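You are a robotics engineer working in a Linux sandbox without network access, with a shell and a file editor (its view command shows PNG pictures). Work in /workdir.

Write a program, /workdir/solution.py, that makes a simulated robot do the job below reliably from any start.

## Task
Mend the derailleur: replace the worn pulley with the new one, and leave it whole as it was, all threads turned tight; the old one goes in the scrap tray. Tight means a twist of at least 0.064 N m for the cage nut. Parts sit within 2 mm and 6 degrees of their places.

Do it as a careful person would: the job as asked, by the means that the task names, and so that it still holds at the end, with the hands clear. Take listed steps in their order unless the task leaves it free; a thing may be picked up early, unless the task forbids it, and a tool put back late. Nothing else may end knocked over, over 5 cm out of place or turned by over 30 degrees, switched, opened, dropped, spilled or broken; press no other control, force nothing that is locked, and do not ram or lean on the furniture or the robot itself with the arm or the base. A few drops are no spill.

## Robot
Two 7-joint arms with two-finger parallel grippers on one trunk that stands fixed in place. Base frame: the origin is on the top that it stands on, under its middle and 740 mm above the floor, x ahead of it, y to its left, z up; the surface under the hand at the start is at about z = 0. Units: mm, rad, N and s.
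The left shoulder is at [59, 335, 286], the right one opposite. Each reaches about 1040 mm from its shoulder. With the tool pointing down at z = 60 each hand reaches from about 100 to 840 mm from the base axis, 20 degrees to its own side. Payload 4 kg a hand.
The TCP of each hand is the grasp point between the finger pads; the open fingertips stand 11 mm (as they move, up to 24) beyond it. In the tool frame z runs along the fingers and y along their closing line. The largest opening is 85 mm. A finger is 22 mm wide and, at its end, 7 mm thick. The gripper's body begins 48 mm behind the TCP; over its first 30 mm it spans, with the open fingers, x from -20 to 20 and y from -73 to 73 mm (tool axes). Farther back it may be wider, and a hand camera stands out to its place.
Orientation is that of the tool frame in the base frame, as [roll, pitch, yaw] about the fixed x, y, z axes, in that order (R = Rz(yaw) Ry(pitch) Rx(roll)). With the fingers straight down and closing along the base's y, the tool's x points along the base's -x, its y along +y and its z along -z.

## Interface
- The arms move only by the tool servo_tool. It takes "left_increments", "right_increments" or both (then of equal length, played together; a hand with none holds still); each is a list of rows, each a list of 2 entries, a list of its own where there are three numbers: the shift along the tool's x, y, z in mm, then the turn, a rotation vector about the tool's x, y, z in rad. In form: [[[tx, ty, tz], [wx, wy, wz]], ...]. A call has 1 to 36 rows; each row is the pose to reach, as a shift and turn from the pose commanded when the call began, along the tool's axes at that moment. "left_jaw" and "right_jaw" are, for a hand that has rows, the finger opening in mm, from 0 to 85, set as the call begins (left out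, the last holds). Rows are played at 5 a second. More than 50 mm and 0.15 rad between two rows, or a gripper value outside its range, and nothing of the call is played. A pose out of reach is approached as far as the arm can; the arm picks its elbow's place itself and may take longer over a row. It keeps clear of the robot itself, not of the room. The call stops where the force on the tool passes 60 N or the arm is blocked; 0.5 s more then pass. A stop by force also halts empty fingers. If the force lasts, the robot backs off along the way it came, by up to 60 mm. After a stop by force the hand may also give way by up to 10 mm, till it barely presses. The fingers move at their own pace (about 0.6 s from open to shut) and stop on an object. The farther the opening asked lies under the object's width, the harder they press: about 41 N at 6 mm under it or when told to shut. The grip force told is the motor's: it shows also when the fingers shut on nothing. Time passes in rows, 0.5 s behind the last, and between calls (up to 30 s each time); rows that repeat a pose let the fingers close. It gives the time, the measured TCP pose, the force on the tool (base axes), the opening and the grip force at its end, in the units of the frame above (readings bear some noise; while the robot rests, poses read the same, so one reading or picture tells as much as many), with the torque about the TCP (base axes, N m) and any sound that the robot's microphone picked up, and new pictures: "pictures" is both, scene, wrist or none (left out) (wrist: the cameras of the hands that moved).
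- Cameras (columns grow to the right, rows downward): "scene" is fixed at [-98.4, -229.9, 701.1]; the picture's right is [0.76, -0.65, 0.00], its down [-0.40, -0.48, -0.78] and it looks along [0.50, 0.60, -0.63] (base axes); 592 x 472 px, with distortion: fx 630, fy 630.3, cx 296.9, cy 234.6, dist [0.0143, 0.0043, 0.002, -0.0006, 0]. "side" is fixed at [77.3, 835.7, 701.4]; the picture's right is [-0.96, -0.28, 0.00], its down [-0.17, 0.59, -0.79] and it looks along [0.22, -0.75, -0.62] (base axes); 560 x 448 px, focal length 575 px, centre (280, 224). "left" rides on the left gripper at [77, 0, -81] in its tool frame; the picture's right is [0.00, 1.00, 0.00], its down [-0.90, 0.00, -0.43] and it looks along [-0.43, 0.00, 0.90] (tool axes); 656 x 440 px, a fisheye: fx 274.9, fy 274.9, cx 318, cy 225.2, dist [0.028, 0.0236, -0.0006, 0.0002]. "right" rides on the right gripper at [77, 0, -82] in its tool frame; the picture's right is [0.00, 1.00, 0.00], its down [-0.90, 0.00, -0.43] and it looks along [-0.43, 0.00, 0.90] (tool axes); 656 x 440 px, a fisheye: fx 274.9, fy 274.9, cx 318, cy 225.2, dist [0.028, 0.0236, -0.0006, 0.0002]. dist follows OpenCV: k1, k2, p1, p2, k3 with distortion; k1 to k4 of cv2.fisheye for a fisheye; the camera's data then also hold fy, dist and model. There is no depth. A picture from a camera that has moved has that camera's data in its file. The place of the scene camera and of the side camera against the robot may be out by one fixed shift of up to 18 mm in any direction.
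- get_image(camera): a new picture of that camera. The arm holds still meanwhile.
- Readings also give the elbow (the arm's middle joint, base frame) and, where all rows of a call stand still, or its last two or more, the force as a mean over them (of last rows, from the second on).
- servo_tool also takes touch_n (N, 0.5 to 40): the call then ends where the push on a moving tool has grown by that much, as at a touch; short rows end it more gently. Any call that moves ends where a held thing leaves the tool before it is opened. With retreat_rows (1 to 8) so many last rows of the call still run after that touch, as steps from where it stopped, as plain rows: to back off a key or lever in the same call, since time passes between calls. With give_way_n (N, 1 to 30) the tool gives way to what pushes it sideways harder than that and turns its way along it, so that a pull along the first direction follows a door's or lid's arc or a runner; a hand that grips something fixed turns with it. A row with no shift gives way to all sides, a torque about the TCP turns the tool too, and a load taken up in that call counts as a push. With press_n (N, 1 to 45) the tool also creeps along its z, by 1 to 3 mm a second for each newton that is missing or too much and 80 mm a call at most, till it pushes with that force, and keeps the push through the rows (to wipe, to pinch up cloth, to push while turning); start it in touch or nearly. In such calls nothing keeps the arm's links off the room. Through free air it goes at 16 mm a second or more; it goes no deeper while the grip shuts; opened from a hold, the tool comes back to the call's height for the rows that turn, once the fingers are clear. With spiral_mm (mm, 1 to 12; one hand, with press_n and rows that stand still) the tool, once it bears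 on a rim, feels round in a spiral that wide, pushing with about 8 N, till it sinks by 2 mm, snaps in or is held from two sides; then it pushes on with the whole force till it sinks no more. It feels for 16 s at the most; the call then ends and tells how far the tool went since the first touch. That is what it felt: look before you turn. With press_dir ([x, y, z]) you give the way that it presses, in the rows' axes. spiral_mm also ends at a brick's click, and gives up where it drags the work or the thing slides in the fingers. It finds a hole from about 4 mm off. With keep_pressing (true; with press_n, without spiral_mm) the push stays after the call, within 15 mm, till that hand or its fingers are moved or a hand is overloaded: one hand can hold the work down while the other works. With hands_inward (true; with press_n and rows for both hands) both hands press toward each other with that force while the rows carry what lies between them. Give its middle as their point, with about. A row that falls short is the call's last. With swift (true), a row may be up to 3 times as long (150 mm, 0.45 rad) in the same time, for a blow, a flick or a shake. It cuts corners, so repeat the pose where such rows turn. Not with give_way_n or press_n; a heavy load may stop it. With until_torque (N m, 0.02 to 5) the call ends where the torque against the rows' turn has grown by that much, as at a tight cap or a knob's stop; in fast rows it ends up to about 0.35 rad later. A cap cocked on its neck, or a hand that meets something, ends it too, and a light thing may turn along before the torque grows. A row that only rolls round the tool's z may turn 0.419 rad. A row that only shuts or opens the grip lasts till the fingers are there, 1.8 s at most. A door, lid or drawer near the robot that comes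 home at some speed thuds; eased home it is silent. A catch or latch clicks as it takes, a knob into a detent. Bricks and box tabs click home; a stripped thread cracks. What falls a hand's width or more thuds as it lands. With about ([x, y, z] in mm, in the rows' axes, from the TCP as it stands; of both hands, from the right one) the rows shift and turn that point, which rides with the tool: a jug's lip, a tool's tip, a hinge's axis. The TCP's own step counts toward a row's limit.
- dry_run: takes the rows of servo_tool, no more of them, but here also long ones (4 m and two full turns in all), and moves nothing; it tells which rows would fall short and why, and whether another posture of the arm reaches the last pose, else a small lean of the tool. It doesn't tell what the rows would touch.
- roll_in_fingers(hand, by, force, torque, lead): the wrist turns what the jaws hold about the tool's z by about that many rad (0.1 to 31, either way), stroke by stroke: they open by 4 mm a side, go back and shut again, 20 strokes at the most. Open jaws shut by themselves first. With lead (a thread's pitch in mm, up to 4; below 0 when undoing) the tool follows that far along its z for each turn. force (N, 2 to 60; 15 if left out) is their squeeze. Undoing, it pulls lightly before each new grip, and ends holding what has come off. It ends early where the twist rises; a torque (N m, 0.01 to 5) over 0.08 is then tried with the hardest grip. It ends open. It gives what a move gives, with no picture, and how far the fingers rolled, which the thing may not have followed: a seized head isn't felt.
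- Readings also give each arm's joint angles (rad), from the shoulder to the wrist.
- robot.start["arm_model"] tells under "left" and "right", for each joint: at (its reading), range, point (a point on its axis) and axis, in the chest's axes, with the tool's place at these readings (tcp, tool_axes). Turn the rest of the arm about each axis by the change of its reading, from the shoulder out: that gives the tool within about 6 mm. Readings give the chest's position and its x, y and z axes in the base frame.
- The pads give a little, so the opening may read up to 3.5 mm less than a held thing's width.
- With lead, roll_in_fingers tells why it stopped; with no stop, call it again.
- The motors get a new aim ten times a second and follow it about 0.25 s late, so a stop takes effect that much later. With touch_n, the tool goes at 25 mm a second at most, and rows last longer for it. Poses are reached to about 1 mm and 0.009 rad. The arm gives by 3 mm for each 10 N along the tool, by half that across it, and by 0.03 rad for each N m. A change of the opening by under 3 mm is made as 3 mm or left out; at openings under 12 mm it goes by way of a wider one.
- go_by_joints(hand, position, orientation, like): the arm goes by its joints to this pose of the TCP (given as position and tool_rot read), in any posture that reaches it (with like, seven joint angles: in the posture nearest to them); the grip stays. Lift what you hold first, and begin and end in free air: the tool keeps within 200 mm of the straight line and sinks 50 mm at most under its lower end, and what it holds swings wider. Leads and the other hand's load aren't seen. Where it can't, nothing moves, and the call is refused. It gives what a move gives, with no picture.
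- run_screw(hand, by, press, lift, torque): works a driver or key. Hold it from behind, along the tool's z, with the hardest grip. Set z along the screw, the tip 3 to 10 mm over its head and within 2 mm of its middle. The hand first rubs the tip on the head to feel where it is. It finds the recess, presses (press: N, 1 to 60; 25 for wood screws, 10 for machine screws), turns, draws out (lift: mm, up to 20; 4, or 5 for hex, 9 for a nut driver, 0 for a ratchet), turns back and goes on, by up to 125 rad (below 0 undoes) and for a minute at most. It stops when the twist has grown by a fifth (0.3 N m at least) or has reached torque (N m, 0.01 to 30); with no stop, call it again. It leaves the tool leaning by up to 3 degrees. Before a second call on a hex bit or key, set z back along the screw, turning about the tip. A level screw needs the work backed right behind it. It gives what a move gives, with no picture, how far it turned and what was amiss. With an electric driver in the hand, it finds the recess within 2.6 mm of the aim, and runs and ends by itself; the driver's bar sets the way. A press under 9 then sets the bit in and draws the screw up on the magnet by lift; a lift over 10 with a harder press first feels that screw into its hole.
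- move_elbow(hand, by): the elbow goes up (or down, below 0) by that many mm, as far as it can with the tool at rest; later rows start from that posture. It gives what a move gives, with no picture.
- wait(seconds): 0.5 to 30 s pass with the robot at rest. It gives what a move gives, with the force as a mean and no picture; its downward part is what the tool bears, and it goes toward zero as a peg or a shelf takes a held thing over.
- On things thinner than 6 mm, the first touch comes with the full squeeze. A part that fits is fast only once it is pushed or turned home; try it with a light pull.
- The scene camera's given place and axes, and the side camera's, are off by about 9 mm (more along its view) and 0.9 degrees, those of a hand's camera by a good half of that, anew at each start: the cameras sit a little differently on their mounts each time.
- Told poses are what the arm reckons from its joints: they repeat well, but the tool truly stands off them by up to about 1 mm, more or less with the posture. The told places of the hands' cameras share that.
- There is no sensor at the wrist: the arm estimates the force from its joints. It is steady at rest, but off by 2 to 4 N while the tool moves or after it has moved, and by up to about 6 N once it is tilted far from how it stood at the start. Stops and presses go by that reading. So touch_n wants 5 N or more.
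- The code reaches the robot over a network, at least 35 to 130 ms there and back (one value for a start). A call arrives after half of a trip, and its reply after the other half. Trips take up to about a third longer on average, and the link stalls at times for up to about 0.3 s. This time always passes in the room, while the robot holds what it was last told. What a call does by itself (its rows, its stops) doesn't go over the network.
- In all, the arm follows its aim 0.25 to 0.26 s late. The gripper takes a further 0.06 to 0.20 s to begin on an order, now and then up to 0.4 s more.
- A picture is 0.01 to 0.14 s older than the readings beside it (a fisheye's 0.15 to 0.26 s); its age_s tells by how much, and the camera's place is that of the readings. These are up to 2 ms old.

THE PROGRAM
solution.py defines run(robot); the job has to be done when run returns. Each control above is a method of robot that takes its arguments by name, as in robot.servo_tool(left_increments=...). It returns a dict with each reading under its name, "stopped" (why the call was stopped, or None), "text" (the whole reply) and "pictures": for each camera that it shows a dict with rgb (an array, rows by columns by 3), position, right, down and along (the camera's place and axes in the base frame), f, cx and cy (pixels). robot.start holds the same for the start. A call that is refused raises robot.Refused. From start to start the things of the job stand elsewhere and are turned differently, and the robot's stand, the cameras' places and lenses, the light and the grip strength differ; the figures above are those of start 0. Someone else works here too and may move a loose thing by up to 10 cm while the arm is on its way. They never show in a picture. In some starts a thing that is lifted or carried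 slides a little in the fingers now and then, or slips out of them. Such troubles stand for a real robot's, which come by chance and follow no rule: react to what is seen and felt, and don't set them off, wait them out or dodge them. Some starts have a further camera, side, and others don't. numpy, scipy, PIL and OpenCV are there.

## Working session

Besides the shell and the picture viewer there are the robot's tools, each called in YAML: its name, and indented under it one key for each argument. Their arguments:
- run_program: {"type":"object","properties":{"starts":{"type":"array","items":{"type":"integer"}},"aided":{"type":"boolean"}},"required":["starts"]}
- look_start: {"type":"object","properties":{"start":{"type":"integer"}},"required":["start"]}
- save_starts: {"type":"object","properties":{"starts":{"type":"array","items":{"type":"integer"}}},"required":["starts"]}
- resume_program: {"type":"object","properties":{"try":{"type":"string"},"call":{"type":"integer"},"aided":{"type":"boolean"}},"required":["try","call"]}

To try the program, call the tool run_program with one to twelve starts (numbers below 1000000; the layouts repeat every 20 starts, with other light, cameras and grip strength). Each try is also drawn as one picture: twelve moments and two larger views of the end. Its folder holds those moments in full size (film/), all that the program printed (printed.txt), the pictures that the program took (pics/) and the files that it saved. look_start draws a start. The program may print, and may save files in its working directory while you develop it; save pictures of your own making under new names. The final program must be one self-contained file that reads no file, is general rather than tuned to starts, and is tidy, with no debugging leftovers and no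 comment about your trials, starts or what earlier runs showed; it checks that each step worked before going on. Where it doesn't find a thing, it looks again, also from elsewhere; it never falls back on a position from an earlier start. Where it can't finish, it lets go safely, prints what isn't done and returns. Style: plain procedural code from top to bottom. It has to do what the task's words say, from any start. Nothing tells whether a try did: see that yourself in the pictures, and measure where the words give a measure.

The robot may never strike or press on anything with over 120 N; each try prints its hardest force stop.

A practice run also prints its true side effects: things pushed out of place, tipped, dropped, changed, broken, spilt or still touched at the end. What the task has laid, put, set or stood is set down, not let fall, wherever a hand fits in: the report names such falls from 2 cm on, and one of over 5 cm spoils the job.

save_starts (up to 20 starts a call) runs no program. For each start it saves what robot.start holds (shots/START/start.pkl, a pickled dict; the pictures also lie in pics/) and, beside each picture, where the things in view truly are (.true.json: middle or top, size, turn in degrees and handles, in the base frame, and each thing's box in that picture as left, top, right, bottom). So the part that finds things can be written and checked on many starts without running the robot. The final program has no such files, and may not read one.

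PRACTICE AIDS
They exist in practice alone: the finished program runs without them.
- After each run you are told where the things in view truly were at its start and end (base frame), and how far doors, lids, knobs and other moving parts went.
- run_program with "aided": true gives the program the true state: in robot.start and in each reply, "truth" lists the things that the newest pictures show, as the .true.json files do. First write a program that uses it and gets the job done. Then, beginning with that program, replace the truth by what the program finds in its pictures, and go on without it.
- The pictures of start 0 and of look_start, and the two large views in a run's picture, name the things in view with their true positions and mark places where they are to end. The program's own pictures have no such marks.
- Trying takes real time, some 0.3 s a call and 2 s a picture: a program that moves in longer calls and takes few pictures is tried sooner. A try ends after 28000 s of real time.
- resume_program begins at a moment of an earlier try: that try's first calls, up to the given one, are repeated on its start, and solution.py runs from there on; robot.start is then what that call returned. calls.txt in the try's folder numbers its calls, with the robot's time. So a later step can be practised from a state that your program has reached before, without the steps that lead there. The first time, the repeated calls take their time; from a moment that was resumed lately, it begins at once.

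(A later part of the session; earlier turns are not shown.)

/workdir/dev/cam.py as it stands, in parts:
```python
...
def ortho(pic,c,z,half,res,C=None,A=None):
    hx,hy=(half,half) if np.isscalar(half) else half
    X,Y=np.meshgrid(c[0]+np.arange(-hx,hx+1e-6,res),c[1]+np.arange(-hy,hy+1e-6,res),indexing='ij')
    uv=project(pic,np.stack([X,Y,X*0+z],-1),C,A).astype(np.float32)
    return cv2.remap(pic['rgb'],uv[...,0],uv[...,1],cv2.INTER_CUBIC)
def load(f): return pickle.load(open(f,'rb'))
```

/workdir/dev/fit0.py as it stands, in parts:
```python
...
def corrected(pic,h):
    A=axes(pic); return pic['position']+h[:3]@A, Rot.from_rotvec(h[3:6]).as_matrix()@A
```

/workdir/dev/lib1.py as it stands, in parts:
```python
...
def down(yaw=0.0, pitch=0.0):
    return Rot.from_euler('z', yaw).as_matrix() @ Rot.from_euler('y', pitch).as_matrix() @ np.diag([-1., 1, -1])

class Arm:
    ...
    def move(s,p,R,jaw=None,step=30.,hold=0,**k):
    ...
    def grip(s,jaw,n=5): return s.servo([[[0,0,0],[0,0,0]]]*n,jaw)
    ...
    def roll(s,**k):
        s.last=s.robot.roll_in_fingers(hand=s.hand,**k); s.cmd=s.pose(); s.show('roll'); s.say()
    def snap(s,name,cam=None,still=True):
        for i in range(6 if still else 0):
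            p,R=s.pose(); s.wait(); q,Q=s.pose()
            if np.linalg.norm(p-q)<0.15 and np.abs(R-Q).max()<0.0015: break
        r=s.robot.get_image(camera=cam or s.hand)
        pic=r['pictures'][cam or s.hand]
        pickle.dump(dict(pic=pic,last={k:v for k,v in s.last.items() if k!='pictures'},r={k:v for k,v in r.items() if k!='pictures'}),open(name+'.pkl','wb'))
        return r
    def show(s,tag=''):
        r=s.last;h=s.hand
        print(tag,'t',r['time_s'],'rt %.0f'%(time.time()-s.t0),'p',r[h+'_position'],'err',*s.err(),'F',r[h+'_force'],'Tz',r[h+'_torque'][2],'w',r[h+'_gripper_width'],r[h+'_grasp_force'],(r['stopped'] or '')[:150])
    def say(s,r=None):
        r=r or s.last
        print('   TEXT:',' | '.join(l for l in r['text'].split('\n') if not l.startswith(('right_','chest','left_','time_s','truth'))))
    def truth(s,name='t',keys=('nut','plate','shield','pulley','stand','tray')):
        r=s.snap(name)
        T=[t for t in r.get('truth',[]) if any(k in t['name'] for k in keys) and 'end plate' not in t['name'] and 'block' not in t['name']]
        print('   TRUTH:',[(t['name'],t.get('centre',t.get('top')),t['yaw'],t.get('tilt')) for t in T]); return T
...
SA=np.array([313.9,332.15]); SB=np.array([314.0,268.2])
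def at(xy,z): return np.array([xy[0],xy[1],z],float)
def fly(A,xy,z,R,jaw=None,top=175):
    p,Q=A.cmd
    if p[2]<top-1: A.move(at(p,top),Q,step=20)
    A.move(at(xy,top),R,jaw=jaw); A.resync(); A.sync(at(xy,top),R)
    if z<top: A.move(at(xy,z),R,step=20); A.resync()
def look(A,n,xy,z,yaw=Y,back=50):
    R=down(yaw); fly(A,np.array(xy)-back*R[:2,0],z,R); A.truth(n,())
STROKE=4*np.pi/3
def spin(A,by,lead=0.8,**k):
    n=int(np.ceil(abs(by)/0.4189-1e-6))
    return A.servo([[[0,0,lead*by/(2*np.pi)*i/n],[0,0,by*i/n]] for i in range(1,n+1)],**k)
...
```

resume_program:
  try: "009_start0"
  call: 282
  aided: true

```text
start 0: the program ran to its end; ended at 510 s after 80 calls; force stops 1, the hardest at 72 N; side effects: dr nut is still touched; picture: runs/010_start0/film.png
truly, at the start (base frame, mm): dust shield middle [315.0, 332.0, 88.0], turned -90.0 degrees; pulley middle [205.0, 180.0, 21.0], turned -90.0 degrees; dust shield middle [315.0, 268.0, 88.0], turned -90.0 degrees; pulley middle [315.0, 268.0, 82.0], turned -90.0 degrees; outer cage plate middle [315.0, 300.0, 92.0], turned -90.0 degrees; cage nut middle [315.0, 332.0, 98.0], turned -90.0 degrees; cage nut middle [315.0, 268.0, 98.0], turned -90.0 degrees; worn pulley middle [315.0, 332.0, 82.0], turned -90.0 degrees; scrap tray top [325.0, 142.0, 13.0], turned -90.0 degrees; pedal cage frame middle [385.0, -5.0, 65.0], turned -90.0 degrees; tread block middle [390.0, -102.0, 53.0], turned -90.0 degrees; tread block middle [310.0, -102.0, 53.0], turned -90.0 degrees; outer end plate middle [315.0, -5.0, 20.0], turned -90.0 degrees; derailleur leaflet middle [560.0, 312.0, 133.0], turned -90.0 degrees; chrome barrel middle [245.0, -102.0, 52.0], turned -90.0 degrees; black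 dust cap middle [248.0, -5.0, 22.0], turned -90.0 degrees
truly, at the end (base frame, mm): dust shield middle [315.0, 332.0, 88.0], turned -90.0 degrees; pulley middle [315.0, 332.0, 82.0], turned 46.0 degrees; dust shield middle [314.0, 268.0, 88.0], turned -90.0 degrees; pulley middle [314.0, 267.0, 82.0], turned -90.0 degrees; outer cage plate middle [315.0, 299.0, 92.0], turned -90.0 degrees; cage nut middle [314.0, 332.0, 103.0], turned 90.0 degrees; cage nut middle [288.0, 392.0, 14.0], turned -150.0 degrees; worn pulley middle [325.0, 141.0, 17.0], turned -163.0 degrees; scrap tray top [325.0, 142.0, 13.0], turned -90.0 degrees; derailleur stand middle [314.0, 295.0, 56.0], turned -90.0 degrees; derailleur board middle [300.0, 300.0, 11.0], turned -90.0 degrees; scrap tray middle [325.0, 142.0, 22.0], turned -90.0 degrees; derailleur leaflet middle [560.0, 312.0, 133.0], turned -90.0 degrees; pedal cage frame middle [385.0, -5.0, 65.0], turned -90.0 degrees; tread block middle [390.0, -102.0, 53.0], turned -90.0 degrees; tread block middle [310.0, -102.0, 53.0], turned -90.0 degrees
   TRUTH: []
touch t 432.8 rt 13 p [352.0, 395.1, 32.4] err [0.0, 0.0, 0.0] [0.0, 0.0, 0.0] F [-0.5, 1.8, 1.0] Tz 0.03 w 32.5 0.0 stopped in row 9 (left hand): the force on the tool changed by as much as was asked; the commanded pose now lies on the row's line, as far along as th
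at t 433.6 rt 16 p [351.9, 394.9, 33.1] err [-0.3, 0.0, -0.1] [-0.0, -2.0, -2.0] F [-0.8, 1.4, 0.2] Tz 0.07 w 32.5 0.0 
grip t 434.5 rt 17 p [351.9, 394.9, 33.1] err [-0.3, 0.0, -0.1] [-0.0, -2.0, -2.0] F [-0.8, 1.4, 0.2] Tz 0.08 w 22.8 40.8 
   TRUTH: [('dust shield', [315.0, 332.0, 107.0], -90.0, 0), ('dust shield', [314.0, 267.0, 88.0], -90.0, 0)]
touch t 447.1 rt 36 p [314.3, 332.2, 110.1] err [0.0, 0.0, 0.0] [0.0, 0.0, 0.0] F [-1.4, 1.3, 0.2] Tz 0.13 w 22.8 40.9 stopped in row 23 (left hand): the force on the tool changed by as much as was asked; the commanded pose now lies on the row's line, as far along as t
   TRUTH: [('dust shield', [315.0, 331.0, 88.0], -90.0, 0), ('dust shield', [314.0, 267.0, 88.0], -90.0, 0)]
   TRUTH: []
grip t 462.4 rt 55 p [391.8, 451.1, 38.9] err [0.0, 0.3, -0.4] [0.0, 1.0, -2.0] F [-1.0, 0.6, 0.9] Tz -0.04 w 15.9 41.2 
   TRUTH: [('outer cage plate', [315.0, 299.0, 109.0], -90.0, 0)]
touch t 475.1 rt 73 p [313.8, 300.1, 110.3] err [0.0, 0.0, 0.0] [0.0, 0.0, 0.0] F [-0.4, 0.7, -0.5] Tz 0.04 w 15.9 40.9 stopped in row 21 (left hand): the force on the tool changed by as much as was asked; the commanded pose now lies on the row's line, as far along as t
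   TRUTH: [('outer cage plate', [315.0, 299.0, 92.0], -90.0, 0)]
   TRUTH: []
   TRUTH: []
grip t 496.1 rt 92 p [286.6, 451.6, 34.4] err [-0.3, -0.1, 0.1] [-2.0, -0.0, -2.0] F [-0.5, 0.6, 0.3] Tz -0.1 w 12.0 40.7 
   TRUTH: [('cage nut', [315.0, 332.0, 111.0], 90.0, 0), ('cage nut', [288.0, 392.0, 14.0], -150.0, 0)]
touch t 507.0 rt 107 p [313.2, 331.5, 124.0] err [0.0, 0.0, 0.0] [0.0, 0.0, 0.0] F [-1.2, 1.0, -0.2] Tz 0.11 w 12.0 40.3 stopped in row 10 (left hand): the force on the tool changed by as much as was asked; the commanded pose now lies on the row's line, as far along as t
   TRUTH: [('cage nut', [314.0, 332.0, 103.0], 90.0, 0), ('cage nut', [288.0, 392.0, 14.0], -150.0, 0)]
```

```bash
cd /workdir; R=runs/010_start0; head -8 $R/printed.txt | cut -c1-190; tail -1 $R/calls.txt; cd dev; python3 - <<'E'
from cam import *
L=[('009','q3',290,180),('009','w4',290,120),('010','a1',290,240),('010','a2',290,240),('010','a4',290,210),('010','a6',290,50),('010','a8',290,240),('010','a9',290,240)]
ims=[cv2.resize(load(f'../runs/{r}_start0/{n}.pkl')['pic']['rgb'][y:y+75,x:x+65,::-1],None,fx=7,fy=7,interpolation=cv2.INTER_CUBIC) for r,n,x,y in L]
cv2.imwrite('o1.png',np.vstack([np.hstack(ims[:4]),np.hstack(ims[4:])]))
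E
```

```text
   TRUTH: []
touch t 432.8 rt 13 p [352.0, 395.1, 32.4] err [0.0, 0.0, 0.0] [0.0, 0.0, 0.0] F [-0.5, 1.8, 1.0] Tz 0.03 w 32.5 0.0 stopped in row 9 (left hand): the force on the tool changed by as much as
at t 433.6 rt 16 p [351.9, 394.9, 33.1] err [-0.3, 0.0, -0.1] [-0.0, -2.0, -2.0] F [-0.8, 1.4, 0.2] Tz 0.07 w 32.5 0.0 
grip t 434.5 rt 17 p [351.9, 394.9, 33.1] err [-0.3, 0.0, -0.1] [-0.0, -2.0, -2.0] F [-0.8, 1.4, 0.2] Tz 0.08 w 22.8 40.8 
   TRUTH: [('dust shield', [315.0, 332.0, 107.0], -90.0, 0), ('dust shield', [314.0, 267.0, 88.0], -90.0, 0)]
touch t 447.1 rt 36 p [314.3, 332.2, 110.1] err [0.0, 0.0, 0.0] [0.0, 0.0, 0.0] F [-1.4, 1.3, 0.2] Tz 0.13 w 22.8 40.9 stopped in row 23 (left hand): the force on the tool changed by as much
   TRUTH: [('dust shield', [315.0, 331.0, 88.0], -90.0, 0), ('dust shield', [314.0, 267.0, 88.0], -90.0, 0)]
   TRUTH: []
362 510.2 s get_image
```

View /workdir/dev/o1.png

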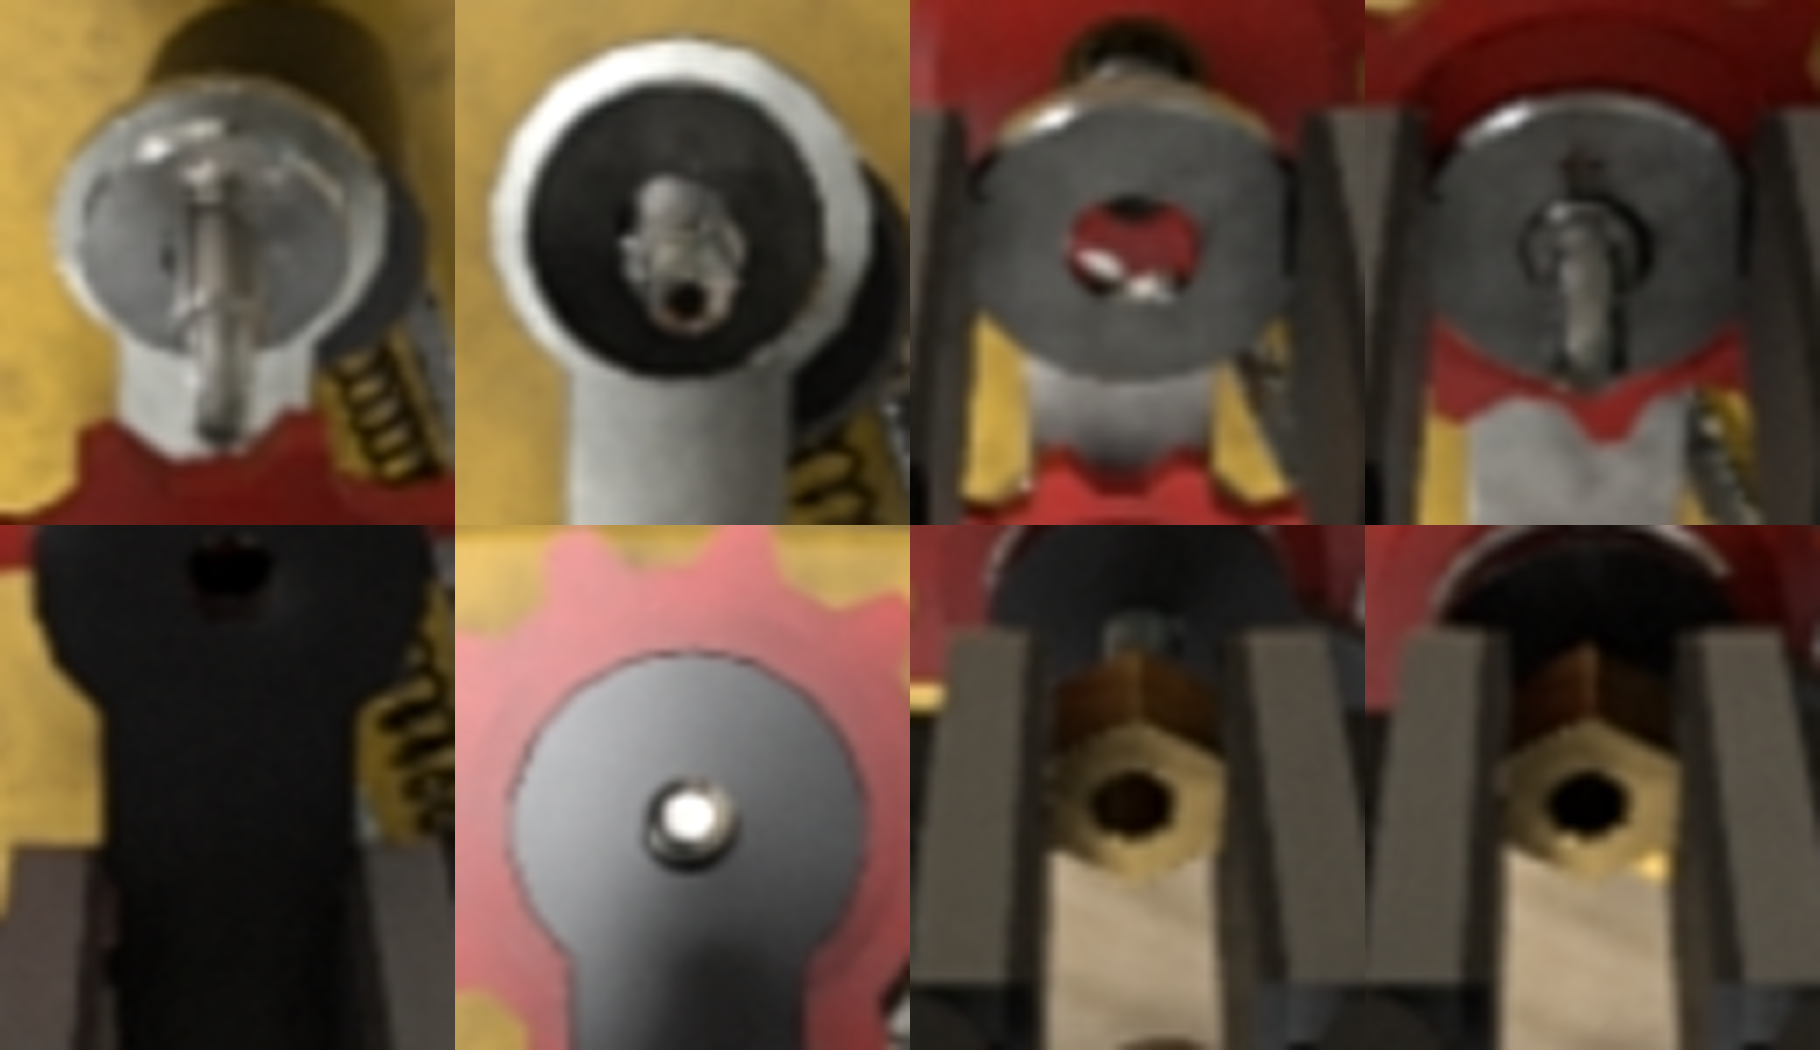

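```bash
cd /workdir; cat dev/lib1.py > solution.py; cat >> solution.py <<'E'

def run(robot):
    A=Arm(robot); R=down(Y-np.pi/3)
    A.grip(20,1); A.move(at(SA,123.7),R); spin(A,-2*np.pi/3,0); A.truth('b0',('nut',))
    for k in range(8):
        A.grip(0,1)
        spin(A,STROKE,until_torque=0.15); A.show('  turned %d'%k)
        if k in (0,1):
            p,Q=A.cmd; A.move(p+[0,0,3],Q,step=1,hold=2); A.show('  pull'); A.move(p,Q)
        A.grip(20,1); spin(A,-STROKE if k<7 else -STROKE/2,0)
    A.truth('b1',('nut',))
    A.roll(by=12,lead=0.8,torque=0.1,force=20); A.truth('b2',('nut',))
    A.roll(by=2,lead=0.8,torque=0.1,force=20); A.truth('b3',('nut',))
E
```

```text
(no output)
```

resume_program:
  try: "010_start0"
  call: 362
  aided: true

```text
start 0: the program ran to its end; ended at 640 s after 51 calls; force stops 0; side effects: none; picture: runs/011_start0/film.png
truly, at the start (base frame, mm): dust shield middle [315.0, 332.0, 88.0], turned -90.0 degrees; pulley middle [205.0, 180.0, 21.0], turned -90.0 degrees; dust shield middle [315.0, 268.0, 88.0], turned -90.0 degrees; pulley middle [315.0, 268.0, 82.0], turned -90.0 degrees; outer cage plate middle [315.0, 300.0, 92.0], turned -90.0 degrees; cage nut middle [315.0, 332.0, 98.0], turned -90.0 degrees; cage nut middle [315.0, 268.0, 98.0], turned -90.0 degrees; worn pulley middle [315.0, 332.0, 82.0], turned -90.0 degrees; scrap tray top [325.0, 142.0, 13.0], turned -90.0 degrees; pedal cage frame middle [385.0, -5.0, 65.0], turned -90.0 degrees; tread block middle [390.0, -102.0, 53.0], turned -90.0 degrees; tread block middle [310.0, -102.0, 53.0], turned -90.0 degrees; outer end plate middle [315.0, -5.0, 20.0], turned -90.0 degrees; derailleur leaflet middle [560.0, 312.0, 133.0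], turned -90.0 degrees; chrome barrel middle [245.0, -102.0, 52.0], turned -90.0 degrees; black dust cap middle [248.0, -5.0, 22.0], turned -90.0 degrees
truly, at the end (base frame, mm): dust shield middle [315.0, 333.0, 88.0], turned -90.0 degrees; pulley middle [315.0, 333.0, 82.0], turned 46.0 degrees; dust shield middle [314.0, 269.0, 88.0], turned -90.0 degrees; pulley middle [314.0, 268.0, 82.0], turned -90.0 degrees; outer cage plate middle [315.0, 300.0, 92.0], turned -90.0 degrees; cage nut middle [315.0, 333.0, 98.0], turned -1.0 degrees; cage nut middle [289.0, 392.0, 14.0], turned -150.0 degrees; worn pulley middle [325.0, 141.0, 17.0], turned -163.0 degrees; scrap tray top [325.0, 142.0, 13.0], turned -90.0 degrees; derailleur stand middle [315.0, 296.0, 56.0], turned -90.0 degrees; derailleur board middle [300.0, 300.0, 11.0], turned -90.0 degrees; scrap tray middle [325.0, 142.0, 22.0], turned -90.0 degrees; derailleur leaflet middle [560.0, 312.0, 133.0], turned -90.0 degrees; pedal cage frame middle [385.0, -5.0, 65.0], turned -90.0 degrees; tread block middle [390.0, -102.0, 53.0], turned -90.0 degrees; tread block middle [310.0, -102.0, 53.0], turned -90.0 degrees
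   TRUTH: [('cage nut', [314.0, 332.0, 103.0], 90.0, 0), ('cage nut', [288.0, 392.0, 14.0], -150.0, 0)]
  turned 0 t 520.3 rt 21 p [313.7, 332.1, 123.6] err [-0.2, -0.0, 0.4] [2.0, -4.0, -3.0] F [-2.6, 0.0, 0.6] Tz 0.06 w 12.0 40.6 
  pull t 521.9 rt 26 p [313.7, 332.2, 123.7] err [-0.2, 0.1, -2.5] [-0.0, -2.0, -7.0] F [-1.4, -0.4, -5.5] Tz 0.07 w 12.0 40.8 
  turned 1 t 533.8 rt 55 p [313.8, 332.1, 123.1] err [-0.1, -0.0, 0.5] [-0.0, -2.0, -3.0] F [-3.8, -0.5, 4.2] Tz 0.06 w 12.0 40.5 
  pull t 535.3 rt 59 p [313.8, 332.1, 123.1] err [-0.1, -0.0, -2.5] [-0.0, -4.0, -5.0] F [-1.7, -1.2, -5.8] Tz 0.05 w 12.0 41.4 
  turned 2 t 545.1 rt 85 p [313.7, 332.7, 122.3] err [-0.2, 0.6, 0.2] [7.0, -6.0, -10.0] F [-4.2, 1.6, -0.3] Tz -0.01 w 12.0 40.0 
  turned 3 t 554.2 rt 106 p [313.8, 332.5, 121.8] err [-0.1, 0.4, 0.2] [2.0, -4.0, -9.0] F [-1.9, -0.9, -0.1] Tz -0.02 w 12.0 40.9 
  turned 4 t 563.5 rt 125 p [313.6, 333.2, 121.5] err [-0.3, 1.1, 0.5] [5.0, -6.0, -3.0] F [-5.5, 1.0, -0.5] Tz 0.1 w 12.0 40.5 
  turned 5 t 573.3 rt 147 p [313.7, 333.2, 120.8] err [-0.2, 1.1, 0.3] [5.0, -6.0, -5.0] F [-6.0, 1.0, -0.6] Tz 0.06 w 12.0 40.6 
  turned 6 t 582.6 rt 168 p [313.8, 333.6, 120.6] err [-0.1, 1.5, 0.6] [5.0, -7.0, -5.0] F [-3.1, 2.9, -0.7] Tz 0.03 w 12.0 40.9 
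  turned 7 t 592.6 rt 188 p [314.0, 333.4, 120.2] err [0.1, 1.2, 0.8] [5.0, -7.0, -12.0] F [-3.9, 2.3, -0.6] Tz 0.05 w 12.0 40.6 
   TRUTH: [('cage nut', [315.0, 333.0, 99.0], -31.0, 0), ('cage nut', [289.0, 392.0, 14.0], -150.0, 0)]
roll t 627.3 rt 266 p [314.0, 332.9, 118.2] err [0.0, 0.0, 0.0] [0.0, 0.0, 0.0] F [-2.8, 0.5, -0.7] Tz 0.01 w 19.2 0.1 the twist at the wrist rose to the torque asked for
   TEXT: stops so far: 1, the hardest at 72 N | fingers rolled: 5.55 | strokes: 4 | stopped: the twist at the wrist rose to the torque asked for
   TRUTH: [('cage nut', [315.0, 333.0, 98.0], -1.0, 0), ('cage nut', [289.0, 392.0, 14.0], -150.0, 0)]
roll t 639.4 rt 301 p [313.9, 333.1, 118.1] err [0.0, 0.0, 0.0] [0.0, 0.0, 0.0] F [-1.5, 1.0, -0.9] Tz -0.07 w 19.2 0.2 the twist at the wrist rose to the torque asked for
   TEXT: stops so far: 1, the hardest at 72 N | fingers rolled: 0.017 | strokes: 2 | stopped: the twist at the wrist rose to the torque asked for
   TRUTH: [('cage nut', [315.0, 333.0, 98.0], -1.0, 0), ('cage nut', [289.0, 392.0, 14.0], -150.0, 0)]
```

```bash
cd /workdir/dev; ls . ../runs; python3 - <<'E'
from fit0 import *
h=np.load('h0.npy')
def o(run,n,c,z,half,res):
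    pic=load(f'../runs/{run}_start0/{n}.pkl')['pic']; im=ortho(pic,c,z,half,res,*corrected(pic,h))[:,:,::-1].copy()
    return im
def marks(im,half,res,rs):
    c=int(half/res)
    for r in rs:
        for a in np.arange(0,6.28,0.2): cv2.circle(im,(int(round(c+r/res*np.cos(a))),int(round(c+r/res*np.sin(a)))),1,(0,255,0),-1)
    return im
res=0.1
a=marks(o('005','v6',(204.46,180.36),24.2,26,res),26,res,[5.5,15.3,18,22.3])
b=marks(o('009','w0',(313.9,331.9),84.0,26,res),26,res,[5.5,15.3,18,22.3])
c=marks(o('009','w4',(313.9,331.9),77.6,26,res),26,res,[12,15])
d=o('008','p5',(392,450.3),22,(26,52),res)[:,:1042]
d=cv2.copyMakeBorder(d,0,0,0,1042-d.shape[1],0)
e=marks(o('008','s1',(313.8,267.8),89.4,26,res),26,res,[4,12])
cv2.imwrite('o1.png',np.vstack([np.hstack([a,b,c]),np.hstack([d,e])]))
E
```

```text
.:
cam.py
fit0.py
grid.py
h0.npy
lib0.py
lib1.py
m_left0.png
m_left1.png
m_right0.png
m_right1.png
m_scene0.png
m_scene1.png
mont.py
o1.png
o2.png
summ.py

../runs:
002_start0
003_start0
004_start0
005_start0
006_start0
007_start0
008_start0
009_start0
010_start0
011_start0
```

View /workdir/dev/o1.png

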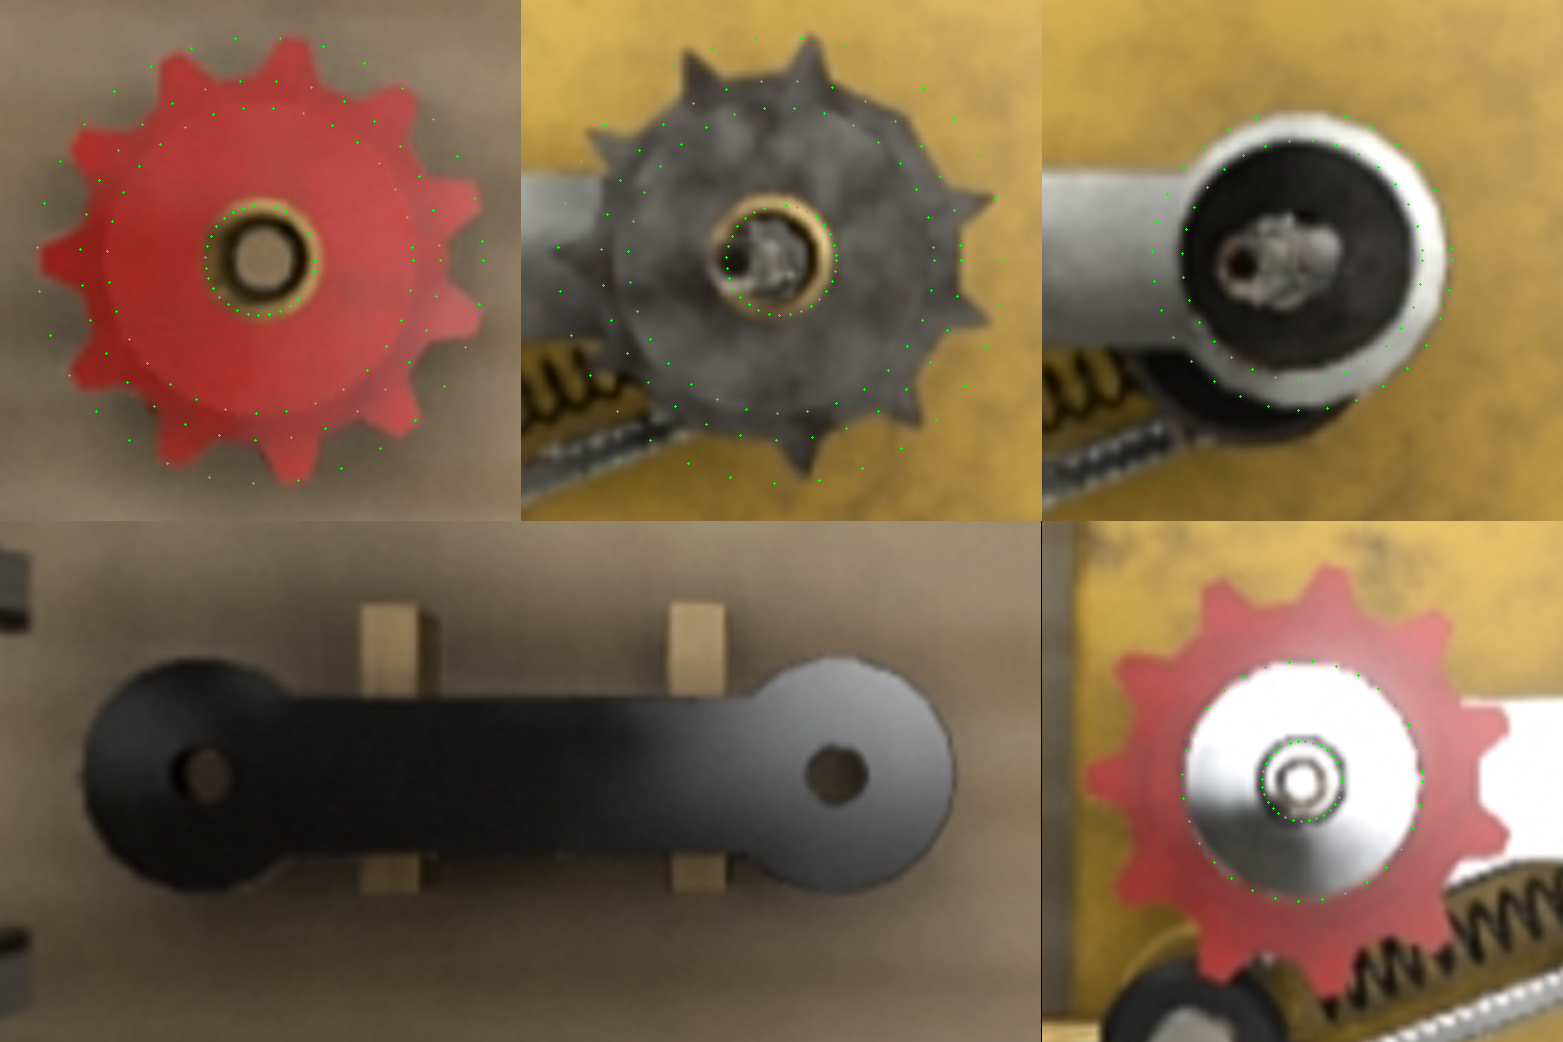

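```bash
cd /workdir; tail -1 runs/011_start0/calls.txt; cat dev/lib1.py > solution.py; cat >> solution.py <<'E'

def run(robot):
    A=Arm(robot)
    for t in (0.15,0.2,0.3):
        A.roll(by=1.0,lead=0.8,torque=t,force=20); A.truth('c%d'%(t*100),('nut','stand'))
    R=down(Y)
    fly(A,(315,300),175,R,jaw=85); A.last=robot.move_elbow(hand='left',by=200); A.show('elbow'); A.say(); print(A.last['left_joint angles'])
    look(A,'d0',(315,300),150); look(A,'d1',(315,300),150,back=65)
    A.move([315,370,260],R); A.snap('d2'); A.move([315,200,260],R); A.snap('d3')
E
cd dev; python3 - <<'E'
from fit0 import *
h=np.load('h0.npy')
ims=[]
for run,n in (('005','v0'),('005','v1'),('010','a6')):
    pic=load(f'../runs/{run}_start0/{n}.pkl')['pic']; im=ortho(pic,(314,300.2),29,80,0.25,*corrected(pic,h))[:,:,::-1].copy()
    for v in range(-70,71,10):
        for u in range(-70,71,10): cv2.circle(im,(320+4*v,320+4*u),1,(255,0,0),-1)
    ims.append(im)
cv2.imwrite('o1.png',np.hstack(ims))
E
```

```text
413 640.4 s get_image
```

View /workdir/dev/o1.png

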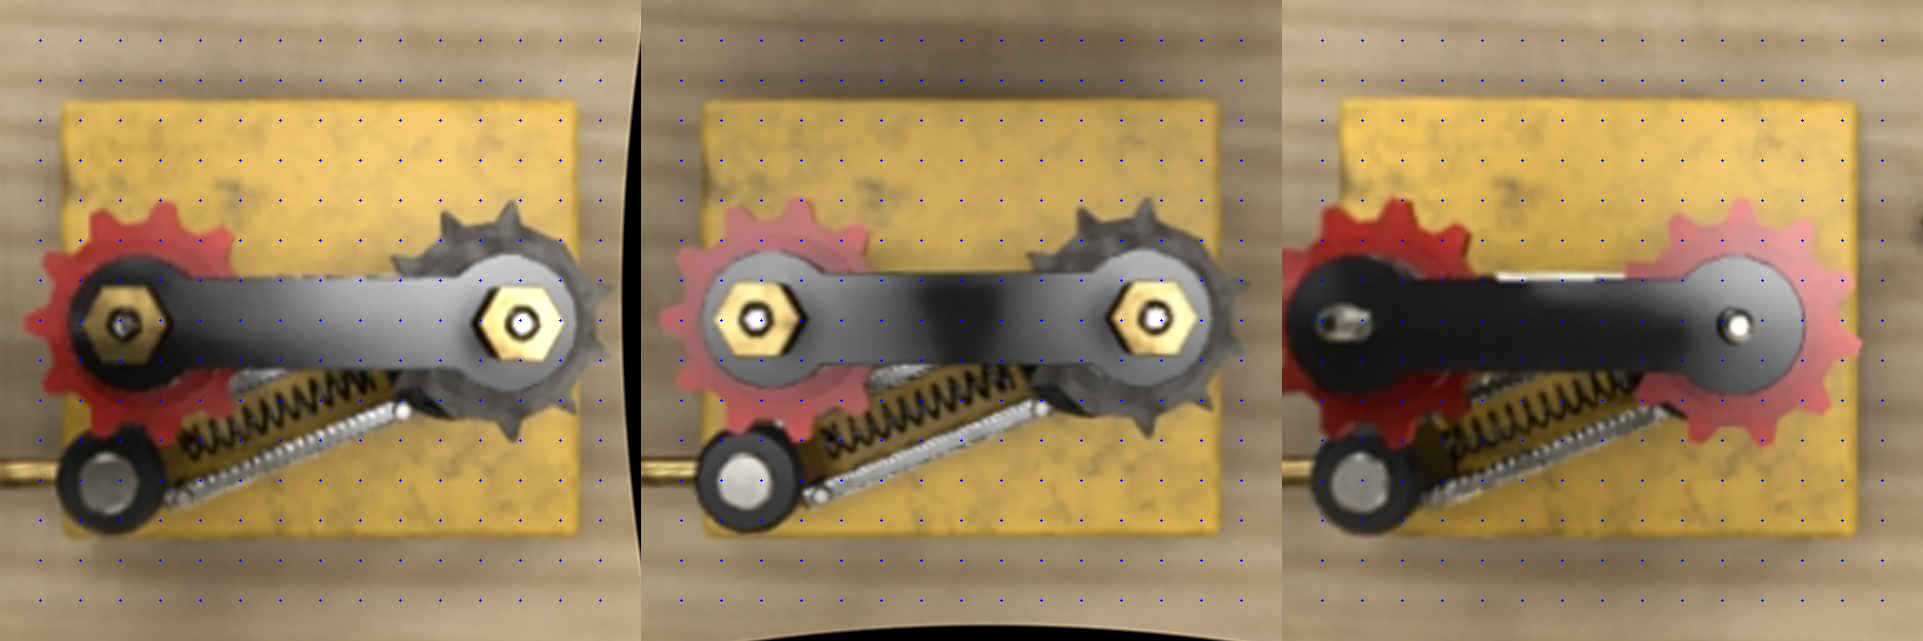

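resume_program:
  try: "011_start0"
  call: 413
  aided: true

```text
start 0: the program ran to its end; ended at 697 s after 34 calls; force stops 0; side effects: none; picture: runs/012_start0/film.png
truly, at the start (base frame, mm): dust shield middle [315.0, 332.0, 88.0], turned -90.0 degrees; pulley middle [205.0, 180.0, 21.0], turned -90.0 degrees; dust shield middle [315.0, 268.0, 88.0], turned -90.0 degrees; pulley middle [315.0, 268.0, 82.0], turned -90.0 degrees; outer cage plate middle [315.0, 300.0, 92.0], turned -90.0 degrees; cage nut middle [315.0, 332.0, 98.0], turned -90.0 degrees; cage nut middle [315.0, 268.0, 98.0], turned -90.0 degrees; worn pulley middle [315.0, 332.0, 82.0], turned -90.0 degrees; scrap tray top [325.0, 142.0, 13.0], turned -90.0 degrees; pedal cage frame middle [385.0, -5.0, 65.0], turned -90.0 degrees; tread block middle [390.0, -102.0, 53.0], turned -90.0 degrees; tread block middle [310.0, -102.0, 53.0], turned -90.0 degrees; outer end plate middle [315.0, -5.0, 20.0], turned -90.0 degrees; derailleur leaflet middle [560.0, 312.0, 133.0], turned -90.0 degrees; chrome barrel middle [245.0, -102.0, 52.0], turned -90.0 degrees; black dust cap middle [248.0, -5.0, 22.0], turned -90.0 degrees
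truly, at the end (base frame, mm): dust shield middle [315.0, 333.0, 88.0], turned -90.0 degrees; pulley middle [315.0, 333.0, 82.0], turned 46.0 degrees; dust shield middle [314.0, 269.0, 88.0], turned -90.0 degrees; pulley middle [314.0, 268.0, 82.0], turned -90.0 degrees; outer cage plate middle [315.0, 300.0, 92.0], turned -90.0 degrees; cage nut middle [315.0, 333.0, 98.0], turned -1.0 degrees; cage nut middle [289.0, 392.0, 14.0], turned -150.0 degrees; worn pulley middle [325.0, 141.0, 17.0], turned -163.0 degrees; scrap tray top [325.0, 142.0, 13.0], turned -90.0 degrees; scrap tray middle [325.0, 142.0, 22.0], turned -90.0 degrees; derailleur stand middle [315.0, 296.0, 56.0], turned -90.0 degrees; derailleur board middle [300.0, 300.0, 11.0], turned -90.0 degrees; pedal cage frame middle [385.0, -5.0, 65.0], turned -90.0 degrees; outer end plate middle [315.0, -5.0, 20.0], turned -90.0 degrees; black dust cap middle [248.0, -5.0, 22.0], turned -90.0 degrees; brass block nut middle [190.0, 25.0, 21.0], turned -90.0 degrees
roll t 650.9 rt 32 p [313.8, 333.2, 118.1] err [0.0, 0.0, 0.0] [0.0, 0.0, 0.0] F [-1.5, 1.3, 0.2] Tz 0.08 w 19.2 0.0 the twist at the wrist rose to the torque asked for
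   TEXT: stops so far: 1, the hardest at 72 N | fingers rolled: 0.0 | strokes: 2 | stopped: the twist at the wrist rose to the torque asked for
   TRUTH: [('cage nut', [315.0, 333.0, 98.0], -1.0, 0), ('cage nut', [289.0, 392.0, 14.0], -150.0, 0), ('derailleur stand', [315.0, 296.0, 56.0], -90.0, 0)]
roll t 662.8 rt 67 p [313.9, 333.2, 117.9] err [0.0, 0.0, 0.0] [0.0, 0.0, 0.0] F [-0.4, 1.3, -0.1] Tz 0.08 w 19.2 0.1 the twist at the wrist rose to the torque asked for
   TEXT: stops so far: 1, the hardest at 72 N | fingers rolled: 0.017 | strokes: 2 | stopped: the twist at the wrist rose to the torque asked for
   TRUTH: [('cage nut', [315.0, 333.0, 98.0], -1.0, 0), ('cage nut', [289.0, 392.0, 14.0], -150.0, 0), ('derailleur stand', [315.0, 296.0, 56.0], -90.0, 0)]
roll t 670.5 rt 96 p [314.1, 333.5, 118.0] err [0.0, 0.0, 0.0] [0.0, 0.0, 0.0] F [-0.6, 0.0, -0.6] Tz -0.09 w 19.2 0.1 
   TEXT: stops so far: 1, the hardest at 72 N | fingers rolled: 0.995 | strokes: 1
   TRUTH: [('cage nut', [315.0, 333.0, 98.0], -1.0, 0), ('cage nut', [289.0, 392.0, 14.0], -150.0, 0), ('derailleur stand', [315.0, 296.0, 56.0], -90.0, 0)]
elbow t 679.9 rt 101 p [315.2, 299.6, 174.9] err [0.2, -0.4, -0.1] [3.0, -2.0, 0.0] F [-0.2, 1.4, -1.5] Tz -0.01 w 84.8 0.0 
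   TEXT: left hand out of reach, approached as far as the arm can: row 1 | stops so far: 1, the hardest at 72 N
[-0.733, 1.241, -2.094, 2.25, 0.983, 1.74, 3.056]
   TRUTH: []
   TRUTH: []
```

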